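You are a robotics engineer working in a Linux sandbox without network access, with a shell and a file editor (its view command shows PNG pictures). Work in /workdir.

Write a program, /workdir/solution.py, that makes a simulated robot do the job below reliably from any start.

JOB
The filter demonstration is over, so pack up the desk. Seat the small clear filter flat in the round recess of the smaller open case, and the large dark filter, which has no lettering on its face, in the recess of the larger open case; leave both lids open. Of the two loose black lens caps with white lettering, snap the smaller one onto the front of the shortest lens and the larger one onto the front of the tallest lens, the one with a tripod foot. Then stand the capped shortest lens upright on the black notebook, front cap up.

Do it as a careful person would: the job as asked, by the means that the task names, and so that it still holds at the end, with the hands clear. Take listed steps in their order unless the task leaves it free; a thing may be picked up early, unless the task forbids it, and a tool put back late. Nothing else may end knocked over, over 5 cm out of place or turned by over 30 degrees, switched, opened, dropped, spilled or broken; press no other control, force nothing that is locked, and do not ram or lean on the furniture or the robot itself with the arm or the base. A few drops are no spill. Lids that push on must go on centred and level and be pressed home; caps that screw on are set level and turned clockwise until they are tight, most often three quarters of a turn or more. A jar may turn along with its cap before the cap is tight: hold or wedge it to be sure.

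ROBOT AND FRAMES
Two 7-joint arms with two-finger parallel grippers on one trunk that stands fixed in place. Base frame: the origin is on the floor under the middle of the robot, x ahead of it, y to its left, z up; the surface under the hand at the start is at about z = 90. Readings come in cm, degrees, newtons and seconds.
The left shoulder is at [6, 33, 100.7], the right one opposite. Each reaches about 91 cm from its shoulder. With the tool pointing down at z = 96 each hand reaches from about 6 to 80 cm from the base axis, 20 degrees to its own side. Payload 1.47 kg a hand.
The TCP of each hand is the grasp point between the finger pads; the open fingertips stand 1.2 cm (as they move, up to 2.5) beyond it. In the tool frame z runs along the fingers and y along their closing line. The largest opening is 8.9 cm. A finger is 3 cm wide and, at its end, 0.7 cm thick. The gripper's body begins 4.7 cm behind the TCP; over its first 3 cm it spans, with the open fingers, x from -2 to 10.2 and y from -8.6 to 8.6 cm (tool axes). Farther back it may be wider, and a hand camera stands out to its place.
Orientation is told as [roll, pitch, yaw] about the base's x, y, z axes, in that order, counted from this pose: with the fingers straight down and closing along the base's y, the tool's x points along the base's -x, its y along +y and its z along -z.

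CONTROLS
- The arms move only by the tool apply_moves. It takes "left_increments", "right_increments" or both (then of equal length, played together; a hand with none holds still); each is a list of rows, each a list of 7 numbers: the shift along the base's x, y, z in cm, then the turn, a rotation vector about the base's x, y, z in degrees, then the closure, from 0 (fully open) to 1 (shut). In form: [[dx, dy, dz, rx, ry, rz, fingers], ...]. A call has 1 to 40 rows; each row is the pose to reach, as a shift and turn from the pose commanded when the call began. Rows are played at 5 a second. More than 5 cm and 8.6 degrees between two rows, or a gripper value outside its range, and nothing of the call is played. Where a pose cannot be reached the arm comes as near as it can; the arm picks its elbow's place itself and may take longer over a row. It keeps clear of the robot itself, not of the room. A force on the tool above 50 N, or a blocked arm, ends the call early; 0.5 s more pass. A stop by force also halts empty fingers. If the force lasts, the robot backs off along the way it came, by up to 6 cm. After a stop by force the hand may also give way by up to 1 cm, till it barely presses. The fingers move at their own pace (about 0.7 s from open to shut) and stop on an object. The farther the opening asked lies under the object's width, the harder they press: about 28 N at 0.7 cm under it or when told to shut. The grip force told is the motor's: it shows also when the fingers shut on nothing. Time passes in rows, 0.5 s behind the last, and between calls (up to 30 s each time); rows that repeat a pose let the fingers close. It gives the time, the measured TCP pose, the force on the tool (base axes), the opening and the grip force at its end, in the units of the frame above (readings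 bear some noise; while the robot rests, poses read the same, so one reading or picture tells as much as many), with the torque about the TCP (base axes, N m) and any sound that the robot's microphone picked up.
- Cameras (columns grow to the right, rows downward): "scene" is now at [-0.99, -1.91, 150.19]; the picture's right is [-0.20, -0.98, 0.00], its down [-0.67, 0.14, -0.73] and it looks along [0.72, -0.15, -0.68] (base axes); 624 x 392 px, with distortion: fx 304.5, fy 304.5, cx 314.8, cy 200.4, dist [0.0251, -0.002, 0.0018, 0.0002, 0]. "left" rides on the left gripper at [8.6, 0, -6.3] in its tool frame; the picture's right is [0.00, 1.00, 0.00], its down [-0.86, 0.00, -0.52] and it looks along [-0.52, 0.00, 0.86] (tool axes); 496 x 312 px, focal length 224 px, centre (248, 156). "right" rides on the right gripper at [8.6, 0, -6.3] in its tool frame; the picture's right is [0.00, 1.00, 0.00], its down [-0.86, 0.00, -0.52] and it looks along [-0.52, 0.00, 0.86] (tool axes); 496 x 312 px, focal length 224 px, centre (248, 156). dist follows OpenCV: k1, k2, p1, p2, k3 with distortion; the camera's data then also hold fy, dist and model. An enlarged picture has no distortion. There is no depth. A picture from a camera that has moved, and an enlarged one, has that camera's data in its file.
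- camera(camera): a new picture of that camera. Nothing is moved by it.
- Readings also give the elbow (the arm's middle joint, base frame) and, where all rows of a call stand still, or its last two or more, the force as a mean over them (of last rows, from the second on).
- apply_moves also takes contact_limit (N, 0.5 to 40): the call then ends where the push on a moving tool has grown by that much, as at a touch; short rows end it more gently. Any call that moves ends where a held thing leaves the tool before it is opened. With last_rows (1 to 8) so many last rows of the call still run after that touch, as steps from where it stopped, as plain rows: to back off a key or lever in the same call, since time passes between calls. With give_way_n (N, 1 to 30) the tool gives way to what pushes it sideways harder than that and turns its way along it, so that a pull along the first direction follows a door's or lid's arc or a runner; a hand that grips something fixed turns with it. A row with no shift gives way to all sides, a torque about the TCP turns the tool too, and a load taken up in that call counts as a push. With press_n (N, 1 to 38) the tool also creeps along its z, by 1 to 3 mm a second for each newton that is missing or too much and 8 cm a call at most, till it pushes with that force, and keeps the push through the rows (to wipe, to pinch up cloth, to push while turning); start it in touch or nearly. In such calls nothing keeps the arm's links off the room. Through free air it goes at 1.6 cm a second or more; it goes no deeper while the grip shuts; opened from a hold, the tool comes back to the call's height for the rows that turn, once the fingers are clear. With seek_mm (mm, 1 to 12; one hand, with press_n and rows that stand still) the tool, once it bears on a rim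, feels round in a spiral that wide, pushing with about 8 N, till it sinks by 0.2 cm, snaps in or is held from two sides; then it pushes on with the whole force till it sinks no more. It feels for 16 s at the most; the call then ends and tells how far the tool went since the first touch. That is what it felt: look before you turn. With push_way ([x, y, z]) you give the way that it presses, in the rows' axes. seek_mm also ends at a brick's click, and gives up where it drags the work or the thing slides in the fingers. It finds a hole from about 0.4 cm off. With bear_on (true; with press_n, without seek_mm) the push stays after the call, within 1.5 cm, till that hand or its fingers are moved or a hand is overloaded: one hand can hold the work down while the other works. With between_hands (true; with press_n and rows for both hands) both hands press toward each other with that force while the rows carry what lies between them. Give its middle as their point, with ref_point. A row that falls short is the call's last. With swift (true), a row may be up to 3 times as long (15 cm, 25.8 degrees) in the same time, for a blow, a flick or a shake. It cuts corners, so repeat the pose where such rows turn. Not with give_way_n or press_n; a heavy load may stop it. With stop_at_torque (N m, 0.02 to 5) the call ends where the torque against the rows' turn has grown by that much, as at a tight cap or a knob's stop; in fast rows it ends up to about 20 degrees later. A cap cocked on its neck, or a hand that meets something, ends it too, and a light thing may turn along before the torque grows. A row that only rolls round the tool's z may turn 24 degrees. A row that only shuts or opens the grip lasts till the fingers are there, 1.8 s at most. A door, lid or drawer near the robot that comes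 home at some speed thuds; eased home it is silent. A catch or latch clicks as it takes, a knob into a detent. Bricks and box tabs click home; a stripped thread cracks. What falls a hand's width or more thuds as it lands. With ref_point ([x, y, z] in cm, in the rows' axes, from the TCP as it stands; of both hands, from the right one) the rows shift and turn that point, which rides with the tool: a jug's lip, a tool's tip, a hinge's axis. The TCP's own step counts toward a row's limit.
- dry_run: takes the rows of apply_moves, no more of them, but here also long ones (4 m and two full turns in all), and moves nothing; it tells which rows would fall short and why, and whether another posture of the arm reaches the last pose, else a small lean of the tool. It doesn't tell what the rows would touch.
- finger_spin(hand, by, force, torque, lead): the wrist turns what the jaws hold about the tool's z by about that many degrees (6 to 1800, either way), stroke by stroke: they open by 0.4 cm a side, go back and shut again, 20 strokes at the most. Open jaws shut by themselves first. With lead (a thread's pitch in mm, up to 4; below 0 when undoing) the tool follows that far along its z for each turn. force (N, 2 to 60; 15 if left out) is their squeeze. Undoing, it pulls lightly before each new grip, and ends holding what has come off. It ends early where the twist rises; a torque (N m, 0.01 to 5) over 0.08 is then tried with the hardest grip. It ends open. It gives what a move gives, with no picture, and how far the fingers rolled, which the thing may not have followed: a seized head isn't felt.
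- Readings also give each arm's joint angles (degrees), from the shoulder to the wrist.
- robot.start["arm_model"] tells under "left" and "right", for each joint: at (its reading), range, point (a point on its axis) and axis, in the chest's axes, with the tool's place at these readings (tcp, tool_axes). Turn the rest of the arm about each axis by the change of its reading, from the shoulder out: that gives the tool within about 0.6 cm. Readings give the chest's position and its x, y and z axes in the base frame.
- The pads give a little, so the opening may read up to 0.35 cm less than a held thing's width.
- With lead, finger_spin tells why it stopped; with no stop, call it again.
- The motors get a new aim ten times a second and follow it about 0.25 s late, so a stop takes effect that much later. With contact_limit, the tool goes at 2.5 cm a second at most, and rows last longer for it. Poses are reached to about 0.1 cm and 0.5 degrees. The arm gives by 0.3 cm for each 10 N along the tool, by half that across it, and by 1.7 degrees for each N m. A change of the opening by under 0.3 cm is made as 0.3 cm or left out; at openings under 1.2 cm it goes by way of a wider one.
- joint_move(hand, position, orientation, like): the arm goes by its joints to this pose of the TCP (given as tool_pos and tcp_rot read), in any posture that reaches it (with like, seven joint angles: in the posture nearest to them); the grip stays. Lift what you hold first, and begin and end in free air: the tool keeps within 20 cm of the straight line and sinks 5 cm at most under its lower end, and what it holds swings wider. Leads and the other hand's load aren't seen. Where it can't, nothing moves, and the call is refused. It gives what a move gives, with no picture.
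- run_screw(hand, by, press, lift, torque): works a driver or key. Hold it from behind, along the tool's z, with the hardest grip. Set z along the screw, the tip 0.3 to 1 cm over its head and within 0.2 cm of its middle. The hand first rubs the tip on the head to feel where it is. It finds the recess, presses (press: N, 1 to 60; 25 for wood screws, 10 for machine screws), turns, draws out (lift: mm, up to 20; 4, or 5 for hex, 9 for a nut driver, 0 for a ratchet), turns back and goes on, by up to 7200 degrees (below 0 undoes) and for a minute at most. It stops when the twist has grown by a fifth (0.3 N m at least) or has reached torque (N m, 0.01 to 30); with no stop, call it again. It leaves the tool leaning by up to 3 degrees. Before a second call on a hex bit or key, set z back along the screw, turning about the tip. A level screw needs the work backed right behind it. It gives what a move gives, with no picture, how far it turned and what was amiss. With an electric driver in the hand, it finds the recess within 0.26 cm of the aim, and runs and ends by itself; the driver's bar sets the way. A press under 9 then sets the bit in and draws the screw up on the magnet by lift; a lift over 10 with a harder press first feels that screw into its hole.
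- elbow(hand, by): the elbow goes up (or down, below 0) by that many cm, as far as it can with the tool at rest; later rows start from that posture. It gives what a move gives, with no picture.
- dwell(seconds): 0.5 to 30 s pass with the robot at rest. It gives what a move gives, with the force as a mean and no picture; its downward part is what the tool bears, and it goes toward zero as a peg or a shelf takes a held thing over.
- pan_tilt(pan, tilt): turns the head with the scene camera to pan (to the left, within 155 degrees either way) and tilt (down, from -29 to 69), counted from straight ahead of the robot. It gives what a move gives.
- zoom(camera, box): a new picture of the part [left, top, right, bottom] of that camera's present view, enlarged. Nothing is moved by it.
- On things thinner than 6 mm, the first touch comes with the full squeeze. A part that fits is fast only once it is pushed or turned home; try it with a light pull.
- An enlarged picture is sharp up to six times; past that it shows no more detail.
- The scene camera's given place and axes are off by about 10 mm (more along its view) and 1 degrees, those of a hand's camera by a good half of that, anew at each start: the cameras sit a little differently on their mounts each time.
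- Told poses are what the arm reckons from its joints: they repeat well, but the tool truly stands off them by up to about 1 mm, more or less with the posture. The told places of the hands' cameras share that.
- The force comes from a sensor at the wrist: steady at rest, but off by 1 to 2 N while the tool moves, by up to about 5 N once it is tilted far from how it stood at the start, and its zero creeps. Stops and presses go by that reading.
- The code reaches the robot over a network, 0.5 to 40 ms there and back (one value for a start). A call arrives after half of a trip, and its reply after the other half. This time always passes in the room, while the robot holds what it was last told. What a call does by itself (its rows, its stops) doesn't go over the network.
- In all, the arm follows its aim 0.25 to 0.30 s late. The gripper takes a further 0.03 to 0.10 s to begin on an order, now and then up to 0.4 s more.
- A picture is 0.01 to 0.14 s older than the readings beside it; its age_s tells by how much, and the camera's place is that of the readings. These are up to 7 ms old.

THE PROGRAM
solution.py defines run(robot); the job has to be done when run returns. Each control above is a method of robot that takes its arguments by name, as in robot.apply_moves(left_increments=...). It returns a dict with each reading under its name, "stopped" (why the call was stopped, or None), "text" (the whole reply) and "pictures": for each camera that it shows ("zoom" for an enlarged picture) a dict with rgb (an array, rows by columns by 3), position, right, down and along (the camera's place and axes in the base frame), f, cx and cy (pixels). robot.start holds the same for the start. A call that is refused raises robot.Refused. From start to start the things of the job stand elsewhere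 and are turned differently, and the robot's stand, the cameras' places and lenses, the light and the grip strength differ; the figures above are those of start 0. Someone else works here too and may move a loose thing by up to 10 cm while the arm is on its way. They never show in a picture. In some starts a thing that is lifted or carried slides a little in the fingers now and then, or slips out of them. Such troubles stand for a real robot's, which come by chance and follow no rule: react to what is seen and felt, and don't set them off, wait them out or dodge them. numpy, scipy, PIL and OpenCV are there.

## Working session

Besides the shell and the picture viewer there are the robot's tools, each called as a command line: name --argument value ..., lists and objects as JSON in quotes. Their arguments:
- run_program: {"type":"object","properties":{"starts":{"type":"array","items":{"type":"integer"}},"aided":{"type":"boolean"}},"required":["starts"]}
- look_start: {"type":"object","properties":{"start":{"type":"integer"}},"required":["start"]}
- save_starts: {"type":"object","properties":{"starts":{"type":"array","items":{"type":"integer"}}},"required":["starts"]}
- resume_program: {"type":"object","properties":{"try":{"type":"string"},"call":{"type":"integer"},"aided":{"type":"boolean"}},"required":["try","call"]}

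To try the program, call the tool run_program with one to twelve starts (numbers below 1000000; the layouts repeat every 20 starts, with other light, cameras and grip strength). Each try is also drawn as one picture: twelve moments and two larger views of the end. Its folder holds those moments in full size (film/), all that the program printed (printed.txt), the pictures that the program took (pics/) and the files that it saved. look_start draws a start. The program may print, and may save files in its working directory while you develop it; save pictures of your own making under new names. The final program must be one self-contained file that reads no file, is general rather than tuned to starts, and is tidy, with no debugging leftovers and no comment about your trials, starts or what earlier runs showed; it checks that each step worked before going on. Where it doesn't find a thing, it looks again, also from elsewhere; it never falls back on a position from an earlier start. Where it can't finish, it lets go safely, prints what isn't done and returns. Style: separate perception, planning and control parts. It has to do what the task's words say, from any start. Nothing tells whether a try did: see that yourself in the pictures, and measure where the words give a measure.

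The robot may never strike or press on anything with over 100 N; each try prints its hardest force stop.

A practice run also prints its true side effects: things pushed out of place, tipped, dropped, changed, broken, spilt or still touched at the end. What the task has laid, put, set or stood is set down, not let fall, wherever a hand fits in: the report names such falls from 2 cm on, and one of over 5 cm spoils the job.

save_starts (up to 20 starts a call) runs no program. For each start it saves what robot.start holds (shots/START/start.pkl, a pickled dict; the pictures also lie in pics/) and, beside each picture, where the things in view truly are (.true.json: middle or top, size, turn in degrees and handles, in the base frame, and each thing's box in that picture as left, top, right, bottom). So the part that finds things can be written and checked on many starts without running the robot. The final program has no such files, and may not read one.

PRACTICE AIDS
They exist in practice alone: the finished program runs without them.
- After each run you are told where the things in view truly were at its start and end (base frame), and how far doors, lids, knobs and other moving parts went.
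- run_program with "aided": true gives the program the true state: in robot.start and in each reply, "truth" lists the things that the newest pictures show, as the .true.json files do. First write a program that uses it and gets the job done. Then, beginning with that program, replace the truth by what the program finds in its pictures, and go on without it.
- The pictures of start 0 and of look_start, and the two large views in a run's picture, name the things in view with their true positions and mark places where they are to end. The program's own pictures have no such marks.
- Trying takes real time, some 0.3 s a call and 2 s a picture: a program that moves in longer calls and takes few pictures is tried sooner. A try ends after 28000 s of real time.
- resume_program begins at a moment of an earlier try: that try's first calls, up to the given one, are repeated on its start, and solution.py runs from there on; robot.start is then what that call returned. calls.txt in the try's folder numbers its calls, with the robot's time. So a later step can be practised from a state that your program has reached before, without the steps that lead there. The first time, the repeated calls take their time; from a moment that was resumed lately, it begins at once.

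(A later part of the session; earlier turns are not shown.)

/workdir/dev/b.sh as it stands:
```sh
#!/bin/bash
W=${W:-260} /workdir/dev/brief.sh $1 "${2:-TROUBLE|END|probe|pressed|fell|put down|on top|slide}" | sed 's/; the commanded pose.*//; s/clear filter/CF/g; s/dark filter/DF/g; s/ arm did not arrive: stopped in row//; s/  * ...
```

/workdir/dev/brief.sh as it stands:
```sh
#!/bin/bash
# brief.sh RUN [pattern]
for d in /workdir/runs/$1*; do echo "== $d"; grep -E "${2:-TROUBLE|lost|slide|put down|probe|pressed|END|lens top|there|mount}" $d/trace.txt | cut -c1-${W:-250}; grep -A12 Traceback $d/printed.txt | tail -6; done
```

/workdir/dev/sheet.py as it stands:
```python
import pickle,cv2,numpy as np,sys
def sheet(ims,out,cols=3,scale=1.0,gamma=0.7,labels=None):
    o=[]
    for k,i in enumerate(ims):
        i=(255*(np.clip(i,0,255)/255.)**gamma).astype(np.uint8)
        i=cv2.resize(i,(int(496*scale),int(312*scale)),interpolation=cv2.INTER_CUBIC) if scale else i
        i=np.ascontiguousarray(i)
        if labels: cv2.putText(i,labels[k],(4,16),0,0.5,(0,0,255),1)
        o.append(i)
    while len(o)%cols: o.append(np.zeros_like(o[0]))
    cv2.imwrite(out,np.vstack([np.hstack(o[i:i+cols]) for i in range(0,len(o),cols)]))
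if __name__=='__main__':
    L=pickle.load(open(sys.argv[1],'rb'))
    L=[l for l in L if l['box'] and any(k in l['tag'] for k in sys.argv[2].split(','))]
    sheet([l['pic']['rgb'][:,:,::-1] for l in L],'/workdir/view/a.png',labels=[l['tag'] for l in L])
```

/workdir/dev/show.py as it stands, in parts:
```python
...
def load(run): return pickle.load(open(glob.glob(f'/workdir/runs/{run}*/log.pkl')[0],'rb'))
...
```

View /workdir/runs/043_start65/film.png

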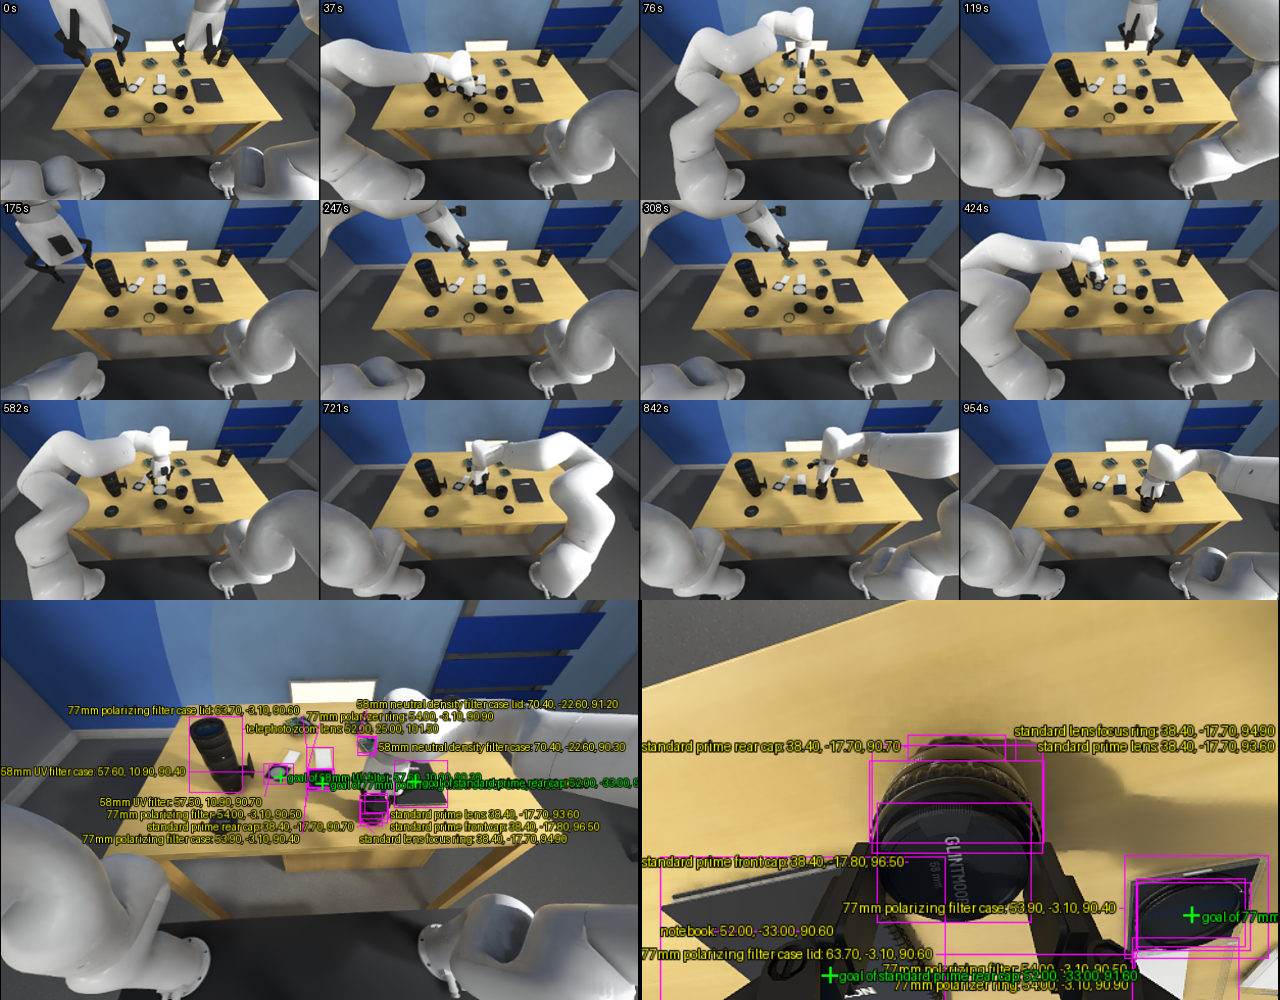

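```bash
cd /workdir; n=$(grep -n "press 29" runs/043_start65/trace.txt | head -1 | cut -d: -f1); sed -n "$((n)),$((n+16))p" runs/043_start65/trace.txt | cut -c1-230; echo; n=$(grep -n "#69 TROUBLE" runs/043_start66/trace.txt | head -1 | cut -d: -f1); sed -n "$((n)),$((n+22))p" runs/043_start66/trace.txt | cut -c1-230; awk '$0 ~ /press_n/ || 1' runs/043_start66/calls.txt | grep -n "" | sed -n '425,445p' | cut -c1-330
```

```text
860s #89 press 29 [ 0.01  0.05 -0.07] [ 0.9  0.4 28.2]  None
867s #89 TROUBLE the right arm did not arrive: stopped in row 3 (right hand): the held thing left the tool; the commanded pose is now the measured one
870s #89 go right [((47.8), (-16.1), (105.7), 232), ((46.3), (-14.9), (105.7), 142), ((46.3), (-14.9), (105.7), 142)]
874s #90 go right [((46.3), (-14.9), (105.7), 142), ((47.6), (-18.1), (105.7), 262), ((47.6), (-18.1), (105.7), 262)]
879s #91 lettered [0.19 0.17] [[48.0, -16.1, 96.0], [48.1, -16.1, 96.0]]
879s #91 lettered [0.06 0.02] [[51.7, -16.6, 96.0], [50.6, -13.5, 96.0]]
879s #91 on top small cap [48.0 -15.9 t0 z96.1 y-92.0] short lens [ 48.07984767 -16.09837009  95.99767687]
879s #91 go right [((47.6), (-18.1), (105.7), 262), ((48.1), (-16.1), (105.7), 262), ((48.1), (-16.1), (101.9), 262)]
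882s #91 settled 0 [-0.03  0.04 -0.02]
888s #91 settled 0 [-0.02  0.   -0.02]
890s #91 gripped small cap right 5.99 26.0
892s #91    true-grip [ 0.22  0.01 -0.  ] tilt 0
892s #91 go right [((48.1), (-16.1), (101.9), 262), ((38.1), (-18.1), (101.9), 345), ((38.1), (-18.1), (95.9), 345)]
897s #91 TROUBLE the right arm did not arrive: stopped in row 3 (right hand): the force on the tool passed its limit at 64 N (the readings are from after the stop); the commanded pose is now the measured one
897s #91 go right [((38.6), (-17.8), (98.6), 345), ((38.1), (-18.1), (98.6), 345), ((38.1), (-18.1), (95.9), 345)]
900s #91 TROUBLE the right arm did not arrive: stopped in row 2 (right hand): the force on the tool passed its limit at 63 N (the readings are from after the stop); the commanded pose is now the measured one
900s #91 go right [((38.6), (-17.9), (98.6), 345), ((38.1), (-18.1), (98.6), 345), ((38.1), (-18.1), (95.9), 345)]

706s #69 TROUBLE the right arm did not arrive: stopped in row 3 (right hand): the held thing left the tool; the commanded pose is now the measured one
709s #69 go right [((48.0), (-21.2), (105.7), 156), ((46.6), (-19.7), (105.7), 136), ((46.6), (-19.7), (105.7), 136)]
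711s #70 go right [((46.6), (-19.7), (105.7), 136), ((47.6), (-23.0), (105.7), 256), ((47.6), (-23.0), (105.7), 256)]
717s #71 lettered [0.28 0.24] [[48.1, -21.2, 96.0], [48.2, -20.9, 96.0]]
717s #71 lettered [0.01 0.02] [[51.9, -22.3, 96.0], [50.5, -18.4, 96.0]]
717s #71 on top small cap [48.1 -20.9 t0 z96.1 y-91.0] short lens [ 48.16440017 -21.05579306  95.96505216]
717s #71 go right [((47.6), (-23.0), (105.7), 256), ((48.2), (-21.1), (105.7), 256), ((48.2), (-21.1), (101.9), 256)]
719s #71 settled 0 [ 0.   -0.03  0.06]
726s #71 settled 0 [ 0.    0.   -0.01]
728s #71 gripped small cap right 6.04 22.2
730s #71    true-grip [ 0.09 -0.06 -0.13] tilt 0
730s #71 go right [((48.2), (-21.1), (101.9), 256), ((38.2), (-23.0), (101.9), 347), ((38.2), (-23.0), (95.9), 347)]
735s #71 TROUBLE the right arm did not arrive: stopped in row 3 (right hand): the force on the tool passed its limit at 65 N (the readings are from after the stop); the commanded pose is now the measured one
735s #71 go right [((38.8), (-22.9), (98.6), 347), ((38.2), (-23.0), (98.6), 347), ((38.2), (-23.0), (95.9), 347)]
737s #71 TROUBLE the right arm did not arrive: stopped in row 2 (right hand): the force on the tool passed its limit at 62 N (the readings are from after the stop); the commanded pose is now the measured one
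737s #71 go right [((38.6), (-22.9), (98.6), 347), ((38.2), (-23.0), (98.6), 347), ((38.2), (-23.0), (95.9), 347)]
740s #71 TROUBLE the right arm did not arrive: stopped in row 2 (right hand): the force on the tool passed its limit at 61 N (the readings are from after the stop); the commanded pose is now the measured one
740s #71 go right [((38.7), (-22.9), (98.5), 347), ((38.2), (-23.0), (98.5), 347), ((38.2), (-23.0), (95.9), 347)]
743s #71 TROUBLE the right arm did not arrive: stopped in row 2 (right hand): the force on the tool passed its limit at 61 N (the readings are from after the stop); the commanded pose is now the measured one
743s #71 go right [((38.7), (-22.9), (98.5), 347), ((38.2), (-23.0), (98.5), 347), ((38.2), (-23.0), (95.9), 347)]
745s #71 TROUBLE the right arm did not arrive: stopped in row 2 (right hand): the force on the tool passed its limit at 61 N (the readings are from after the stop); the commanded pose is now the measured one
745s #71 go right [((38.7), (-22.9), (98.5), 347), ((38.2), (-23.0), (98.5), 347), ((38.2), (-23.0), (95.9), 347)]
747s #71 TROUBLE the right arm did not arrive: stopped in row 6 (right hand): the force on the tool passed its limit at 51 N (the readings are from after the stop); the commanded pose is now the measured one
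425:425 668.0 s apply_moves
426:426 670.0 s apply_moves
427:427 670.9 s apply_moves
428:428 671.7 s apply_moves
429:429 673.4 s apply_moves
430:430 674.1 s apply_moves
431:431 674.9 s apply_moves
432:432 675.6 s apply_moves
433:433 677.4 s apply_moves
434:434 678.1 s apply_moves
435:435 678.9 s apply_moves
436:436 679.6 s apply_moves
437:437 680.6 s apply_moves
438:438 681.3 s apply_moves
439:439 682.5 s apply_moves
440:440 683.8 s apply_moves
441:441 685.2 s apply_moves
442:442 685.9 s apply_moves
443:443 689.2 s apply_moves
444:444 690.7 s apply_moves
445:445 692.3 s apply_moves
```

```bash
cd /workdir; grep -h " pressed " runs/0[34]*/trace.txt | awk '{print $4, $(11), $(12), $(13), $(14)}' | sort | awk '{k=$1" "$2" "$3" "$4; c[k]++; s[k]=s[k]" "$5} END{for(k in c) print k, c[k], s[k]}' | sort | cut -c1-220; grep -H " touch down" runs/039*/trace.txt runs/04*/trace.txt | wc -l; for f in runs/039*/trace.txt runs/04*/trace.txt; do awk -v f=$f '/touch down/{t=$5} / press 5 /{td=t} / pressed /{printf "%s %s td=%s F=%s %s sunk=%s\n", substr(f,6,12),$4,td,$11,$12,$14}' $f; done | grep small
```

```text
17    4     
20    35                                    
20 ]   1  
23    1  
32    2   
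large 17 snap None 6  0.12 0.12 0.13 0.14 0.15 0.16
large 20 snap None 20  0.00 0.00 0.02 0.06 0.07 0.09 0.10 0.10 0.11 0.12 0.12 0.12 0.13 0.13 0.13 0.13 0.13 0.13 0.15 0.16
small 14 snap None 1  0.26
small 17 snap None 2  0.12 0.14
small 20 snap None 20  0.10 0.10 0.10 0.10 0.10 0.11 0.12 0.12 0.13 0.13 0.14 0.15 0.16 0.17 0.17 0.18 0.20 0.20 0.22 0.27
small 23 snap None 1  0.24
255
039_start80/ small td=0.45 F=20 snap sunk=0.11
039_start81/ small td=0.31 F=20 snap sunk=0.10
039_start82/ small td=0.33 F=23 snap sunk=0.24
039_start83/ small td=0.15 F=20 snap sunk=0.10
039_start84/ small td=0.29 F=20 snap sunk=0.14
039_start96/ small td=0.29 F=20 snap sunk=0.10
040_start80/ small td=0.28 F=17 snap sunk=0.14
040_start85/ small td=0.21 F=20 snap sunk=0.10
040_start87/ small td=0.19 F=17 snap sunk=0.12
040_start96/ small td=0.21 F=20 snap sunk=0.10
040_start98/ small td=0.19 F=20 snap sunk=0.13
040_start99/ small td=0.22 F=20 snap sunk=0.12
041_start86/ small td=0.22 F=20 snap sunk=0.20
041_start87/ small td=0.22 F=20 snap sunk=0.20
041_start88/ small td=0.19 F=20 snap sunk=0.12
041_start98/ small td=0.25 F=20 snap sunk=0.17
042_start89/ small td=0.36 F=20 snap sunk=0.27
042_start91/ small td=0.25 F=20 snap sunk=0.16
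042_start92/ small td=0.21 F=20 snap sunk=0.17
042_start93/ small td=0.23 F=20 snap sunk=0.18
042_start94/ small td=0.20 F=20 snap sunk=0.13
042_start97/ small td=0.22 F=20 snap sunk=0.22
043_start41/ small td=0.19 F=20 snap sunk=0.15
043_start89/ small td=0.35 F=14 snap sunk=0.26
```

```bash
cd /workdir; cat dev/exp_snap.py | head -60; cat dev/xlib.py | head -40; grep -n " 84[3-9]\.\| 85[0-9]\.\| 86[0-9]\." runs/043_start65/calls.txt; sed -n 443,460p runs/043_start66/calls.txt
```

```text
from trace_run import *
def top_press(h,cap,lens,rec):
    arm=h.arm; N=core.note
    pose=Grip.planned(TOUCH_GAP,0.0,h.grip.lean).tool_pose(flat(cap.at)+(lens.top[2]+CAP_HEIGHT)*UP,UP,arm.aim.yaw)
    arm.move(pose.raised(1.5),step=.5); arm.set_fingers(TOUCH_GAP); met=h.feel(pose,1.3,.4)
    h.camera.zoom(); N('loose',cap,rec.T[TN[cap.name]]['centre'],lens,met)
    axis,steered,heights=arm.pose.at,np.zeros(3),[]; h.link.heard(); log=[]
    for force in range(5,33,3):
        back=flat(axis-arm.pose.at); arm.press(force,lens.up,back); steered=steered+back; heights.append(arm.pose.at[2]); s=h.link.heard()
        log.append(f"{force}:{arm.pose.at[2]-axis[2]:.2f}{s}")
        if 'snap' in s: break
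    arm.press(force+3,lens.up); log.append(f"{arm.pose.at[2]-axis[2]:.2f}")
    for lighter in np.linspace(force,1,4)[1:]: arm.press(float(lighter),lens.up,-steered/3)
    log.append(f"end {arm.pose.at[2]-axis[2]:.2f}"+h.link.heard()); N('top press',' '.join(log))
    arm.move(pose.raised(1.5),step=.5); h.camera.zoom(); N('after',cap,rec.T[TN[cap.name]]['centre'],lens)
def pull(h,cap,lens,rec,far):
    arm=h.arm; N=core.note
    pose=h.grip.tool_pose(flat(cap.at)+seat_of(lens)[0][2]*UP,UP,arm.aim.yaw)
    arm.set_fingers(cap.width+.9); met=h.feel(pose,1.3,0.0); arm.set_fingers(cap.width-.9)
    arm.play([arm.aim]*3); z0,f0=arm.pose.at[2],arm.read('force')[2]; log=[f'met {met} f0 {f0:.1f}']; p=arm.aim
    for d in np.arange(.1,far,.1):
        s=arm.play([p.raised(d)]*3); log.append(f"{arm.pose.at[2]-z0:.2f}:{arm.read('force')[2]:.1f}{h.link.heard()}{s or ''}")
    h.camera.zoom(); N('pull',' '.join(log),cap,lens)
    arm.move(p,step=.1); arm.set_fingers(cap.width+RELEASE); h.camera.zoom(); N('pulled',cap,rec.T[TN[cap.name]]['centre'],lens,h.link.heard())
def main(rec):
    J=core.Job(rec); D=J.desk; J.attempt(J.get_bearings)
    for a,b in (('small cap','short lens'),('large cap','tall lens')):
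        cap,lens=D[a],D[b]
        def step(cap,lens):
            h=J.fetch(cap,lens); h.let_go(lens); pull(h,cap,lens,rec,.55); top_press(h,cap,lens,rec); pull(h,cap,lens,rec,.95); top_press(h,cap,lens,rec); h.draw_back()
        J.attempt(step,cap,lens)
    J.use(None); J.head.zoom()
import numpy as np, pickle, os, cv2
from scipy.spatial.transform import Rotation as Rot
R0=np.diag([-1.,1,-1])
def Rof(rpy): return Rot.from_euler('xyz',rpy,degrees=True).as_matrix()@R0
class X:
    def __init__(s,robot):
        s.r=robot; s.last=robot.start; s.cl={'left':0.,'right':0.}
        s.cmd={h:(np.array(robot.start[h+'_tool_pos']),Rof(robot.start[h+'_tcp_rot'])) for h in ('left','right')}
        s.T={}; s.upd(robot.start); s.log=[]
    def upd(s,r):
        if 'left_tool_pos' in r: s.last=r
        t=r.get('truth')
        if t:
            if isinstance(t,dict) and 'things' in t: t=t['things']
            for x in t: s.T[x['name']]=x
        return r
    def pos(s,h): return np.array(s.last[h+'_tool_pos'])
    def R(s,h): return Rof(s.last[h+'_tcp_rot'])
    def go(s,h,p=None,rpy=None,cl=None,step=4.0,hold=0,turn=None,**kw):
        p0,Ra=s.cmd[h]
        p=p0 if p is None else np.array(p,float)
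        Rb=Ra if rpy is None else Rof(rpy)
        rv=Rot.from_matrix(Rb@Ra.T).as_rotvec(degrees=True)
        if turn is not None: rv=np.array([0,0,turn],float); Rb=Rot.from_rotvec(rv,degrees=True).as_matrix()@Ra
        if cl is not None: s.cl[h]=cl
        n=int(max(1,np.ceil(np.linalg.norm(p-p0)/step),np.ceil(np.linalg.norm(rv)/8)))
        rows=[[*((p-p0)*k/n),*(rv*k/n),s.cl[h]] for k in range(1,n+1)]
        rows+=[rows[-1]]*hold
        r=s.upd(s.r.apply_moves(**{h+'_increments':[[float(v) for v in x] for x in rows]},**kw))
        if r['stopped'] or kw.get('press_n'): s.cmd[h]=(s.pos(h),s.R(h))
        else: s.cmd[h]=(p,Rb)
        return r
    def snap(s,cam,box=None,tag=''):
        r=s.r.zoom(camera=cam,box=box) if box else s.r.camera(camera=cam)
        s.upd(r)
        p=r['pictures']['zoom' if box else cam]
        s.log.append(dict(tag=tag,cam=cam,box=box,pic=p,read={k:v for k,v in s.last.items() if k not in('pictures','truth')},T=dict(s.T)))
        return p
    def save(s,n): pickle.dump(s.log,open(n,'wb'))
def proj(p,X):
529:529 845.1 s apply_moves
530:530 846.7 s apply_moves
531:531 848.2 s apply_moves
532:532 849.8 s apply_moves
533:533 851.3 s apply_moves
534:534 852.8 s apply_moves
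535:535 854.4 s apply_moves
536:536 856.5 s apply_moves
537:537 858.0 s apply_moves
538:538 859.5 s apply_moves
539:539 861.1 s apply_moves
540:540 862.6 s apply_moves
541:541 864.2 s apply_moves
542:542 865.7 s apply_moves
543:543 866.7 s apply_moves
544:544 867.6 s apply_moves
545:545 868.4 s apply_moves
546:546 869.7 s apply_moves
443 689.2 s apply_moves
444 690.7 s apply_moves
445 692.3 s apply_moves
446 693.8 s apply_moves
447 695.4 s apply_moves
448 696.9 s apply_moves
449 698.5 s apply_moves
450 700.5 s apply_moves
451 702.1 s apply_moves
452 703.6 s apply_moves
453 705.2 s apply_moves
454 706.0 s apply_moves
455 707.0 s apply_moves
456 707.7 s apply_moves
457 709.1 s apply_moves
458 711.4 s apply_moves
459 711.5 s zoom
460 716.0 s apply_moves
```

```bash
cd /workdir; cat > solution.py <<'EOF'
import numpy as np
def run(robot):
    def show(tag,r):
        t=[(x['centre'],x.get('tilt'),x.get('foot_top_z')) for x in r.get('truth') or [] if 'prime front' in x['name']]
        print(tag,r['time_s'],r['right_tool_pos'],r['right_force'],'gap',r['right_finger_gap'],'grip',r['right_gripper_force'],r.get('heard'),r['stopped'],t)
    show('start',robot.start); c=1-2.5/8.9
    show('zoom',robot.camera(camera='right'))
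    for f in (32,19.7,10.3,1.0):
        show(f,robot.apply_moves(right_increments=[[0,0,0,0,0,0,c]]*5,press_n=f,push_way=[0,0,-1]))
        show('zoom',robot.camera(camera='right'))
    r=robot.apply_moves(right_increments=[[0,0,z,0,0,0,c] for z in (.5,1,1.5)]); show('up',r); print(r['text'][:300])
    show('zoom',robot.camera(camera='right'))
EOF
```

```text
(no output)
```

resume_program --try "043_start65" --call 538 --aided true

```text
start 65: the program crashed; ended at 860 s after 1 calls; force stops 0; side effects: prime cap is still touched; picture: runs/044_start65/film.png
truly, at the start (base frame, cm): 58mm UV filter middle [32.8, 3.6, 90.3], turned 166.0 degrees; 58mm UV filter case top [55.9, 14.8, 90.3], turned 65.0 degrees; 77mm polarizing filter middle [39.0, -3.0, 90.2], turned -90.0 degrees; 77mm polarizing filter case top [54.0, -3.0, 90.3], turned 90.0 degrees; standard prime lens middle [48.0, -16.0, 93.6], turned -90.0 degrees; telephoto zoom lens middle [52.0, 25.0, 101.5], turned -90.0 degrees; standard prime rear cap middle [48.0, -16.0, 90.7], turned -90.0 degrees; notebook middle [52.0, -33.0, 90.6], turned -90.0 degrees; standard lens focus ring middle [48.0, -16.0, 94.9], turned to 0.0 degrees (shut 0.0, open 110.0); standard prime front cap middle [37.0, -19.0, 90.4], turned -90.0 degrees; telephoto lens focus ring middle [52.0, 25.0, 107.3], turned to 0.0 degrees (shut 0.0, open 110.0); 77mm polarizer ring middle [39.0, -3.0, 90.6], turned to -0.0 degrees (shut 0.0, open 360.0); telephoto lens zoom ring middle [52.0, 25.0, 102.5], turned to 0.0 degrees (shut 0.0, open 80.0); 77mm polarizing filter case middle [54.0, -3.0, 90.4], turned 90.0 degrees; tripod collar middle [52.0, 23.6, 97.2], turned to 0.0 degrees (shut 0.0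, open 90.0); telephoto zoom front cap middle [38.0, 25.0, 90.4], turned -90.0 degrees
truly, at the end (base frame, cm): 58mm UV filter middle [57.5, 10.9, 90.7], turned -159.0 degrees; 58mm UV filter case top [57.6, 10.9, 90.3], turned 66.0 degrees; 77mm polarizing filter middle [54.0, -3.1, 90.5], turned -140.0 degrees; 77mm polarizing filter case top [53.9, -3.1, 90.3], turned 90.0 degrees; standard prime lens middle [48.1, -15.9, 93.6], turned -90.0 degrees; telephoto zoom lens middle [52.0, 25.0, 101.5], turned -90.0 degrees; standard prime rear cap middle [48.1, -15.9, 90.7], turned -90.0 degrees; notebook middle [52.0, -33.0, 90.6], turned -90.0 degrees; standard prime front cap middle [48.0, -16.1, 96.6], turned -92.0 degrees; standard lens focus ring middle [48.1, -15.9, 94.9], turned to 0.0 degrees (shut 0.0, open 110.0); 77mm polarizer ring middle [54.0, -3.1, 90.9], turned to 1.4 degrees (shut 0.0, open 360.0); 77mm polarizing filter case middle [53.9, -3.1, 90.4], turned 90.0 degrees; 77mm polarizing filter case lid middle [63.7, -3.1, 90.6], turned to 175.0 degrees (shut 0.0, open 175.0); 58mm UV filter case middle [57.6, 10.9, 90.4], turned 66.0 degrees; 58mm UV filter case lid middle [64.8, 7.7, 90.5], turned to 175.0 degrees (shut 0.0, open 175.0); 77mm UV filter case lid middle [83.0, -20.3, 91.2], turned to -0.0 degrees (shut 0.0, open 175.0)
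truly, parts that move: standard lens focus ring turns from 0 (shut) to 110 (open) degrees: 0 at the start, 0 to 0 on the way, 0 at the end; telephoto lens focus ring turns from 0 (shut) to 110 (open) degrees: 0 at the start, 0 to 0 on the way, 0 at the end; 77mm polarizer ring turns from 0 (shut) to 360 (open) degrees: -0 at the start, -0 to 1.4 on the way, 1.4 at the end; telephoto lens zoom ring turns from 0 (shut) to 80 (open) degrees: 0 at the start, 0 to 0 on the way, 0 at the end; tripod collar turns from 0 (shut) to 90 (open) degrees: 0 at the start, 0 to 0 on the way, 0 at the end; 77mm polarizing filter case lid turns from 0 (shut) to 175 (open) degrees: 175 at the start, 175 to 175 on the way, 175 at the end; 58mm UV filter case lid turns from 0 (shut) to 175 (open) degrees: 175 at the start, 175 to 175 on the way, 175 at the end; 58mm neutral density filter case lid turns from 0 (shut) to 175 (open) degrees: -0 at the start, -0 to -0 on the way, -0 at the end
start 859.5 [47.85, -16.11, 99.54] [0.9, 0.4, 28.2] gap 2.27 grip 2.6 None None [([48.0, -16.1, 96.6], 2, [96.1, 97.1])]
Traceback (most recent call last):
  File "solution.py", line 7, in run
    show('zoom',robot.camera(camera='right'))
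    ~~~~^^^^^^^^^^^^^^^^^^^^^^^^^^^^^^^^^^^^^
  File "solution.py", line 5, in show
    print(tag,r['time_s'],r['right_tool_pos'],r['right_force'],'gap',r['right_finger_gap'],'grip',r['right_gripper_force'],r.get('heard'),r['stopped'],t)
              ~^^^^^^^^^^
KeyError: 'time_s'
```

```bash
cd /workdir; cat > solution.py <<'EOF'
import numpy as np
def run(robot):
    def show(tag,r):
        t=[(x['centre'],x.get('tilt'),x.get('foot_top_z')) for x in r.get('truth') or [] if 'prime front' in x['name'] or 'prime lens' in x['name']]
        if 'time_s' in r: print(tag,r['time_s'],r['right_tool_pos'],r['right_force'],'gap',r['right_finger_gap'],'grip',r['right_gripper_force'],r.get('heard'),r['stopped'])
        else: print('   ',t)
    show('start',robot.start); c=1-2.5/8.9
    show('zoom',robot.camera(camera='right'))
    for f in (32,19.7,10.3,1.0):
        show(f,robot.apply_moves(right_increments=[[0,0,0,0,0,0,c]]*5,press_n=f,push_way=[0,0,-1]))
        show('zoom',robot.camera(camera='right'))
    r=robot.apply_moves(right_increments=[[0,0,z,0,0,0,c] for z in (.5,1,1.5)]); show('up',r); print(r['text'][:200])
    show('zoom',robot.camera(camera='right'))
EOF
```

```text
(no output)
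```

resume_program --try "043_start65" --call 538 --aided true

```text
start 65: the program ran to its end; ended at 867 s after 11 calls; force stops 0; side effects: none; picture: runs/045_start65/film.png
truly, at the start (base frame, cm): 58mm UV filter middle [32.8, 3.6, 90.3], turned 166.0 degrees; 58mm UV filter case top [55.9, 14.8, 90.3], turned 65.0 degrees; 77mm polarizing filter middle [39.0, -3.0, 90.2], turned -90.0 degrees; 77mm polarizing filter case top [54.0, -3.0, 90.3], turned 90.0 degrees; standard prime lens middle [48.0, -16.0, 93.6], turned -90.0 degrees; telephoto zoom lens middle [52.0, 25.0, 101.5], turned -90.0 degrees; standard prime rear cap middle [48.0, -16.0, 90.7], turned -90.0 degrees; notebook middle [52.0, -33.0, 90.6], turned -90.0 degrees; standard lens focus ring middle [48.0, -16.0, 94.9], turned to 0.0 degrees (shut 0.0, open 110.0); standard prime front cap middle [37.0, -19.0, 90.4], turned -90.0 degrees; telephoto lens focus ring middle [52.0, 25.0, 107.3], turned to 0.0 degrees (shut 0.0, open 110.0); 77mm polarizer ring middle [39.0, -3.0, 90.6], turned to -0.0 degrees (shut 0.0, open 360.0); telephoto lens zoom ring middle [52.0, 25.0, 102.5], turned to 0.0 degrees (shut 0.0, open 80.0); 77mm polarizing filter case middle [54.0, -3.0, 90.4], turned 90.0 degrees; tripod collar middle [52.0, 23.6, 97.2], turned to 0.0 degrees (shut 0.0, open 90.0); telephoto zoom front cap middle [38.0, 25.0, 90.4], turned -90.0 degrees
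truly, at the end (base frame, cm): 58mm UV filter middle [57.5, 10.9, 90.7], turned -159.0 degrees; 58mm UV filter case top [57.6, 10.9, 90.3], turned 66.0 degrees; 77mm polarizing filter middle [54.0, -3.1, 90.5], turned -140.0 degrees; 77mm polarizing filter case top [53.9, -3.1, 90.3], turned 90.0 degrees; standard prime lens middle [47.7, -16.1, 93.6], turned -90.0 degrees; telephoto zoom lens middle [52.0, 25.0, 101.5], turned -90.0 degrees; standard prime rear cap middle [47.7, -16.1, 90.7], turned -90.0 degrees; notebook middle [52.0, -33.0, 90.6], turned -90.0 degrees; standard prime front cap middle [47.7, -16.1, 96.5], turned -92.0 degrees; standard lens focus ring middle [47.7, -16.1, 94.9], turned to 0.0 degrees (shut 0.0, open 110.0); 77mm polarizer ring middle [54.0, -3.1, 90.9], turned to 1.4 degrees (shut 0.0, open 360.0); 77mm polarizing filter case middle [53.9, -3.1, 90.4], turned 90.0 degrees; 77mm polarizing filter case lid middle [63.7, -3.1, 90.6], turned to 175.0 degrees (shut 0.0, open 175.0); 58mm neutral density filter case lid middle [70.4, -22.6, 91.2], turned to -0.0 degrees (shut 0.0, open 175.0); 58mm neutral density filter case middle [70.4, -22.6, 90.3], turned -71.0 degrees; 58mm UV filter case middle [57.6, 10.9, 90.4], turned 66.0 degrees
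truly, parts that move: standard lens focus ring turns from 0 (shut) to 110 (open) degrees: 0 at the start, 0 to 0 on the way, 0 at the end; telephoto lens focus ring turns from 0 (shut) to 110 (open) degrees: 0 at the start, 0 to 0 on the way, 0 at the end; 77mm polarizer ring turns from 0 (shut) to 360 (open) degrees: -0 at the start, -0 to 1.4 on the way, 1.4 at the end; telephoto lens zoom ring turns from 0 (shut) to 80 (open) degrees: 0 at the start, 0 to 0 on the way, 0 at the end; tripod collar turns from 0 (shut) to 90 (open) degrees: 0 at the start, 0 to 0 on the way, 0 at the end; 77mm polarizing filter case lid turns from 0 (shut) to 175 (open) degrees: 175 at the start, 175 to 175 on the way, 175 at the end; 58mm neutral density filter case lid turns from 0 (shut) to 175 (open) degrees: -0 at the start, -0 to -0 on the way, -0 at the end
start 859.5 [47.85, -16.11, 99.54] [0.9, 0.4, 28.2] gap 2.27 grip 2.6 None None
    [([48.1, -15.9, 93.6], 0, [90.8, 96.3]), ([48.0, -16.1, 96.6], 2, [96.1, 97.1])]
32 861.1 [47.78, -16.11, 99.31] [-1.3, -0.3, 29.0] gap 2.27 grip 2.7 snap None
    [([48.0, -15.9, 93.6], 0, [90.8, 96.3]), ([48.0, -16.0, 96.5], 0, [96.0, 96.9])]
19.7 862.6 [47.77, -16.13, 99.32] [1.9, 0.2, 19.1] gap 2.24 grip 2.2 None None
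    [([48.0, -16.0, 93.6], 0, [90.8, 96.3]), ([48.0, -16.0, 96.5], 0, [96.0, 96.9])]
10.3 864.2 [47.69, -16.19, 99.37] [2.8, 1.0, 11.3] gap 2.21 grip 0.7 None None
    [([47.9, -16.0, 93.6], 0, [90.8, 96.4]), ([47.9, -16.0, 96.5], 1, [96.1, 96.9])]
1.0 866.0 [47.37, -16.36, 99.36] [0.1, -0.2, 0.6] gap 2.49 grip 0.1 None stopped in row 5 (right hand): the held thing left the tool; the commanded pose is now the measured one
    [([47.7, -16.1, 93.6], 0, [90.8, 96.3]), ([47.7, -16.1, 96.5], 0, [96.1, 96.9])]
up 867.1 [47.32, -16.35, 100.88] [0.5, -0.2, 0.3] gap 2.49 grip 0.1 None None
time_s: 867.1
left_tool_pos: [8.65, 62.88, 125.97]
left_tcp_rot: [0.0, 0.0, -95.3]
left_force: [-0.5, 0.3, 0.6]
left_ft_torque: [-0.04, -0.06, -0.01]
left_finger_gap: 8.88
left_gripper_force: 0.0
left
    [([47.7, -16.1, 93.6], 0, [90.8, 96.3]), ([47.7, -16.1, 96.5], 0, [96.1, 96.9])]
```

```bash
cd /workdir; grep -h " pull \|top press" runs/03*/trace.txt | cut -c1-250 | head -30; python3 - <<'EOF'
import sys,glob,pickle; sys.path.insert(0,'dev')
from show import *
for run in ['042_start91','042_start92','042_start93','042_start94','042_start97','043_start41']:
    L=load(run); o=[]
    for i,l in enumerate(L,1):
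        if l['cam']=='scene': continue
        h=l['cam']; g=l['read'][h+'_finger_gap']
        if i>len(L)-14: o.append(f"{h[0]}{g:.1f}:{l['read'][h+'_force'][2]:.1f}")
    print(run,' '.join(o))
EOF
```

```text
244s #27 pull met None f0 0.9 0.08:0.2 0.20:0.1 0.28:0.0 0.39:0.0 0.48:0.0 small cap [43.0 -21.1 t1 z96.7 y-91.0] short lens [43.0 -21.1 t0 z90.8 y-90.0]
270s #29 top press 5:-0.02 8:-0.03 11:-0.02 14:-0.03 17:-0.05 20:-0.12snap -0.13 end -0.12
290s #31 pull met None f0 0.3 0.10:-0.4 0.22:-3.0 0.31:-3.0 0.41:-3.1 0.41:-3.3 0.50:-3.2 0.62:-3.1 0.80:-3.0 0.91:-2.9 small cap [43.0 -21.1 t0 z97.0 y-91.0] short lens [43.0 -21.1 t0 z91.7 y-90.0]
960s #153 pull met None f0 1.3 0.07:-0.4 0.19:-0.7 0.27:-0.4 0.37:-0.6 0.44:-0.7 large cap [47.0 19.9 t0 z112.5 y-82.0] tall lens [47.0 19.9 t0 z90.8 y-90.0]
985s #155 top press 5:0.00 8:-0.01 11:-0.02 14:-0.04 17:-0.09 20:-0.14snap -0.14 end -0.12
1005s #157 pull met None f0 1.3 0.00:0.1 0.00:-2.8 0.01:-5.9 0.58:-0.2pop 0.47:-0.4 0.56:-0.3 0.66:-0.5 0.76:-0.5 0.84:-0.6 large cap [47.0 19.9 t0 z112.8 y-82.0] tall lens [47.0 19.9 t0 z90.8 y-90.0]
1032s #159 top press 5:-0.01 8:-0.02 11:-0.03 14:-0.05 17:-0.09 20:-0.13snap -0.14 end -0.11
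272s #32 pull met None f0 1.9 0.01:0.9 0.12:0.2 0.24:0.3 0.33:0.3 0.43:0.0 small cap [48.0 -20.9 t0 z96.6 y-91.0] short lens [48.1 -20.9 t0 z90.8 y-90.0]
298s #34 top press 5:-0.03 8:-0.04 11:-0.05 14:-0.06 17:-0.11 20:-0.22snap -0.16 end -0.15
318s #36 pull met None f0 2.9 0.01:0.6 0.02:-2.1 0.11:-2.8 0.23:-3.0 0.34:-2.8 0.43:-3.1 0.55:-2.9 0.63:-3.1 0.71:-3.0 small cap [48.1 -20.9 t0 z96.8 y-91.0] short lens [48.1 -20.9 t0 z91.6 y-90.0]
1055s #169 pull met None f0 0.2 0.00:0.3thud 0.08:-0.1 0.20:-0.1 0.30:-0.2 0.38:0.0 large cap [52.0 20.0 t1 z112.4 y-90.0] tall lens [52.0 20.0 t0 z90.8 y-90.0]
1081s #171 top press 5:-0.01 8:-0.02 11:-0.02 14:-0.05 17:-0.08 20:-0.14snap -0.15 end -0.11
1102s #173 pull met None f0 0.4 0.00:-1.9 0.22:0.1pop 0.30:0.2 0.38:0.1 0.48:-0.1 0.59:-0.1 0.69:-0.2 0.76:-0.1 0.88:0.0 large cap [52.1 20.0 t0 z112.8 y-90.0] tall lens [52.1 20.0 t0 z90.8 y-90.0]
1129s #175 top press 5:-0.01 8:-0.02 11:-0.02 14:-0.04 17:-0.06 20:-0.11snap -0.13 end -0.10
042_start91 l8.9:-0.1 l8.9:-0.1 l8.9:0.1 l8.9:0.1 l8.9:-0.1 l8.9:0.3 l7.9:-0.2 r8.9:0.8 r8.9:0.5 r8.9:0.5 r8.9:0.4 r8.9:0.2 r7.4:-2.9
042_start92 l8.9:0.1 l8.9:0.4 l8.9:0.3 l8.9:0.6 l8.9:0.6 l8.9:0.0 l7.9:0.4 r8.9:0.1 r8.9:0.1 r8.9:-0.2 r8.9:0.0 r8.9:-0.3 r7.5:-3.2
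042_start93 l8.8:-1.3 l8.8:-1.2 l8.8:-1.3 l8.8:-1.1 l8.8:-1.1 l8.8:-1.2 l7.9:-1.4 r8.9:0.8 r8.9:0.6 r8.9:0.8 r8.9:0.7 r8.9:0.9 r7.4:-2.5
042_start94 l8.9:1.0 l8.9:1.0 l8.9:1.1 l8.9:1.1 l8.9:0.8 l8.9:1.2 l7.9:0.8 r8.9:-0.9 r8.9:-0.4 r8.9:-0.7 r8.9:-0.5 r8.9:-0.5 r7.4:-3.7
042_start97 l8.9:-0.1 l8.9:-0.3 l8.9:-0.7 l8.9:-0.1 l8.9:-0.5 l8.9:-0.4 l7.9:-0.7 r8.9:-0.2 r8.9:-0.3 r8.9:-0.2 r8.9:-0.3 r8.9:-0.2 r7.5:-3.2
043_start41 l8.8:-0.4 l8.8:-0.5 l8.8:-1.1 l8.8:-0.4 l8.8:-0.4 l8.8:-0.4 l7.9:-0.6 r8.9:-0.6 r8.9:-0.4 r8.9:-0.3 r8.9:-0.5 r8.9:-0.3 r7.4:-3.6
```

```bash
cd /workdir; dev/b.sh 043 'TROUBLE|END|probe|pressed|fell|put down|on top|slide|foot|lost' | grep -v "passed its limit" | awk '!/ foot / || ++n[$0 ~ /==/]<0 || 1' | awk '/^==/{k=0} / foot /{k++; if(k>7) next} {print}' | cut -c1-200
```

```text
== 043_start41
11s #1 foot 276.00 0.21
21s #2 foot 273.00 0.21
132s #16 foot 276.00 0.21
148s #19 foot 237.00 0.00
150s #20 foot 273.00 0.49
154s #21 foot 249.00 0.00
157s #22 foot 273.00 0.45
253s #37 slide small case [57.7 16.7 t0 z90.0 y83.0] [-1.1 -2.8 0. ] [0. 0. 0.] left (merit 4.07 yaw 103 lean 30)
424s #52 probe CF 0.34 0.64 0.02
528s #60 probe DF 0.35 0.81 0.12
538s #60 TROUBLE the DF did not lie flat in its recess
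539s #60 TROUBLE the left 1 (left hand): the held thing left the tool
539s #60 fell DF [58.8 2.0 t2 z90.3 y-71.0] [58.9 2.1 90. ] [58.9 2.1 95.7]
550s #62 on top DF [58.8 2.0 t2 z90.3 y-71.0] large case [59.04840293 2.29530233 90.32164135]
576s #62 put down DF [47.0 2.2 t0 z90.0 y-105.0] [47.1 2.2 90. ] 0.01
694s #75 TROUBLE the left 5 (left hand): the held thing left the tool
694s #75 fell DF [48.6 2.1 t0 z90.0 y-99.0] [53. 2.3 90. ] [53. 2.3 96. ]
705s #77 on top DF [48.6 2.1 t0 z90.0 y-99.0] large case None
840s #92 probe DF 0.36 0.73 0.03
952s #100 pressed small cap [53.2 -11.0 t0 z96.1 y-92.0] 20 snap None 0.15 short lens [53.2 -11.0 t0 z90.8 y-90.0]
1072s #108 pressed large cap [57.0 30.0 t0 z112.0 y-89.0] 17 snap None 0.12 tall lens [57.0 30.0 t0 z90.8 y-90.0]
END CF: [0. 0.1 0.3] t0/0 z[90.3, 91.0] | DF: [-0.1 0. 0.1] t0/0 z[90.3, 90.8] | small cap: [0. 0. 2.9] t0/0 z[97.4, 98.2] | large cap: [ 0. 0. 10.9] t0/0 z[112.0, 112.7] | short lens: [ 0.4 -0.2 4.3]
== 043_start65
11s #1 foot 267.00 0.11
21s #2 foot 270.00 0.23
129s #16 foot 270.00 0.29
143s #19 foot 216.00 0.00
147s #20 foot 270.00 0.39
151s #21 foot 171.00 0.00
155s #22 foot 270.00 0.38
258s #37 slide small case [55.9 14.8 t0 z90.0 y65.0] [ 1.6 -3.9 0. ] [0. 0. 0.] left (merit 1.45 yaw 120 lean 30)
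425s #52 probe CF 0.32 0.63 0.01
526s #60 probe DF 0.33 0.81 0.14
534s #60 TROUBLE the DF did not lie flat in its recess
548s #60 put down DF [41.9 -3.0 t0 z90.0 y-78.0] [41.9 -3. 90. ] 0.01
612s #70 TROUBLE the fingers did not get down beside the DF
759s #81 probe DF 0.30 0.70 0.06
867s #89 TROUBLE the right 3 (right hand): the held thing left the tool
879s #91 on top small cap [48.0 -15.9 t0 z96.1 y-92.0] short lens [ 48.07984767 -16.09837009 95.99767687]
END CF: [-0.1 0. 0.3] t0/0 z[90.3, 91.0] | DF: [0.1 0. 0.1] t0/0 z[90.3, 90.8] | small cap: [ 0. -0.1 2.9] t0/0 z[96.1, 96.9] | large cap: [-14. 0. -11.1] t0/0 z[90.0, 90.8] | short lens: [-13.6 15.3 
== 043_start66
11s #1 foot 270.00 0.37
21s #2 foot 270.00 0.26
23s #3 foot 273.00 0.29
134s #17 foot 270.00 0.26
150s #20 foot 216.00 0.00
153s #21 foot 270.00 0.23
157s #22 foot 174.00 0.00
262s #38 slide small case [62.4 14.8 t0 z90.0 y168.0] [3. 0. 0.] [0. 0. 0.] left (merit 4.10 yaw 132 lean 15)
488s #53 probe CF 0.33 0.63 0.02
601s #61 probe DF 0.32 0.71 0.05
706s #69 TROUBLE the right 3 (right hand): the held thing left the tool
717s #71 on top small cap [48.1 -20.9 t0 z96.1 y-91.0] short lens [ 48.16440017 -21.05579306 95.96505216]
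END CF: [-0.1 0. 0.3] t0/0 z[90.3, 91.0] | DF: [0. 0. 0.1] t0/0 z[90.3, 90.8] | small cap: [0. 0. 3.] t0/0 z[96.2, 97.0] | large cap: [-14. 0. -11.1] t0/0 z[90.0, 90.8] | short lens: [-13.4 15.1 3. ] 
== 043_start89
67s #13 TROUBLE not found: tall lens
122s #26 TROUBLE not found: tall lens
175s #39 TROUBLE not found: tall lens
236s #52 TROUBLE not found: tall lens
256s #57 foot 0.00 0.00
259s #58 foot 255.00 0.00
327s #65 foot 282.00 -0.17
342s #68 foot 0.00 0.00
345s #69 foot 315.00 0.40
348s #70 foot 0.00 0.00
352s #71 foot 312.00 0.46
437s #86 slide small case [30.8 71.1 t0 z90.0 y175.0] [3.9 1.6 0. ] [0. 0. 0.] left (merit 3.12 yaw 237 lean 15)
552s #100 TROUBLE the fingers missed the CF
711s #114 probe CF 0.17 0.64 0.18
722s #114 TROUBLE the CF did not lie flat in its recess
735s #114 put down CF [40.6 64.7 t0 z90.0 y167.0] [40.6 64.8 90. ] -0.21
874s #128 probe CF 0.35 0.67 0.03
1000s #136 probe DF 0.36 0.72 0.02
1105s #144 pressed small cap [49.1 33.0 t0 z96.1 y-42.0] 14 snap None 0.26 short lens [49.1 33.0 t0 z90.8 y-45.0]
1218s #152 pressed large cap [22.7 65.0 t0 z112.0 y-46.0] 17 snap None 0.13 tall lens [22.7 65.0 t0 z90.8 y-45.0]
END CF: [0. 0.1 0.3] t0/0 z[90.3, 91.0] | DF: [-0.1 0. 0.1] t0/0 z[90.3, 90.8] | small cap: [0. 0. 2.9] t0/0 z[97.4, 98.2] | large cap: [ 0. 0. 10.8] t0/0 z[112.0, 112.7] | short lens: [ 0. -0.1 4.3] 
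```

```bash
cd /workdir; sed -n 1,45p runs/043_start89/trace.txt | cut -c1-150; cd dev; python3 show.py 043_start89 "[1,2,3,4,5,6,7,8,57]"
```

```text
8s #1 seen large case 1.00 [44.25 46.02 90.32] 42 MOVED
8s #1 seen short lens 0.98 [49.14 32.42 90.  ] 0 MOVED
8s #1 seen dark filter 0.96 [33.39 35.49 90.  ] 0 MOVED
8s #1 seen small cap 0.88 [43.13 22.48 90.  ] 0 MOVED
8s #1 seen notebook 0.80 [64.95 22.6  90.  ] 128 MOVED
18s #2 seen notebook 0.76 [64.57 23.31 90.  ] 129 
18s #2 seen dark filter 0.86 [33.99 35.34 90.  ] 0 
18s #2 seen small cap 1.00 [43.4  22.92 90.  ] 0 
21s #3 seen notebook 0.65 [64.9 24.3 90. ] 128 
21s #3 seen large case 0.93 [44.33 46.64 90.32] 46 
21s #3 seen short lens 0.87 [49.26 33.58 90.  ] 0 
21s #3 seen dark filter 0.98 [34.13 36.35 90.  ] 0 
21s #3 seen small cap 0.74 [43.83 24.16 90.  ] 0 
21s #3 seen small case 0.82 [31.39 70.44 90.32] 84 MOVED
26s #4 seen large case 0.84 [43.93 47.67 90.32] 44 
26s #4 seen small case 0.87 [31.09 71.29 90.32] 84 
26s #4 seen dark filter 0.90 [33.94 37.55 90.  ] 0 
26s #4 seen clear filter 0.81 [19.29 48.4  90.  ] 0 MOVED
30s #5 seen large case 0.92 [43.02 47.76 90.32] 44 
30s #5 seen small case 0.34 [30.35 71.36 90.32] 84 
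30s #5 seen short lens 0.72 [47.59 35.02 90.  ] 0 
30s #5 seen clear filter 0.80 [18.31 48.4  90.  ] 0 
30s #5 seen large cap 1.00 [12.86 55.82 90.  ] 0 MOVED
37s #6 seen large case 0.93 [43.94 46.45 90.32] 46 
37s #6 seen small case 0.84 [31.04 70.25 90.32] 84 
37s #6 seen short lens 0.89 [48.72 33.26 90.  ] 0 
37s #6 seen dark filter 0.76 [33.55 36.02 90.  ] 0 
37s #6 seen small cap 0.92 [43.37 23.75 90.  ] 0 
37s #6 seen clear filter 0.78 [19.12 46.83 90.  ] 0 
40s #7 seen notebook 0.40 [62.4  21.52 90.  ] 128 
40s #7 seen short lens 0.93 [48.24 32.41 90.  ] 0 
40s #7 seen small cap 1.00 [42.77 22.81 90.  ] 0 
50s #8 seen dark filter 1.00 [33.07 36.71 90.  ] 0 
50s #8 seen small cap 1.00 [43.14 23.72 90.  ] 0 
67s #13 TROUBLE not found: tall lens
72s #14 seen notebook 0.80 [64.95 22.57 90.  ] 128 
72s #14 seen large case 0.99 [44.26 46.01 90.32] 46 
72s #14 seen short lens 0.99 [49.15 32.42 90.  ] 0 
72s #14 seen dark filter 0.96 [33.39 35.5  90.  ] 0 
72s #14 seen small cap 0.90 [43.14 22.49 90.  ] 0 
77s #15 seen notebook 0.76 [64.5  23.37 90.  ] 129 
77s #15 seen dark filter 0.79 [33.99 35.28 90.  ] 0 
77s #15 seen small cap 1.00 [43.4  22.88 90.  ] 0 
80s #16 seen notebook 0.66 [64.8  24.32 90.  ] 128 
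80s #16 seen large case 0.92 [44.33 46.63 90.32] 46 
```

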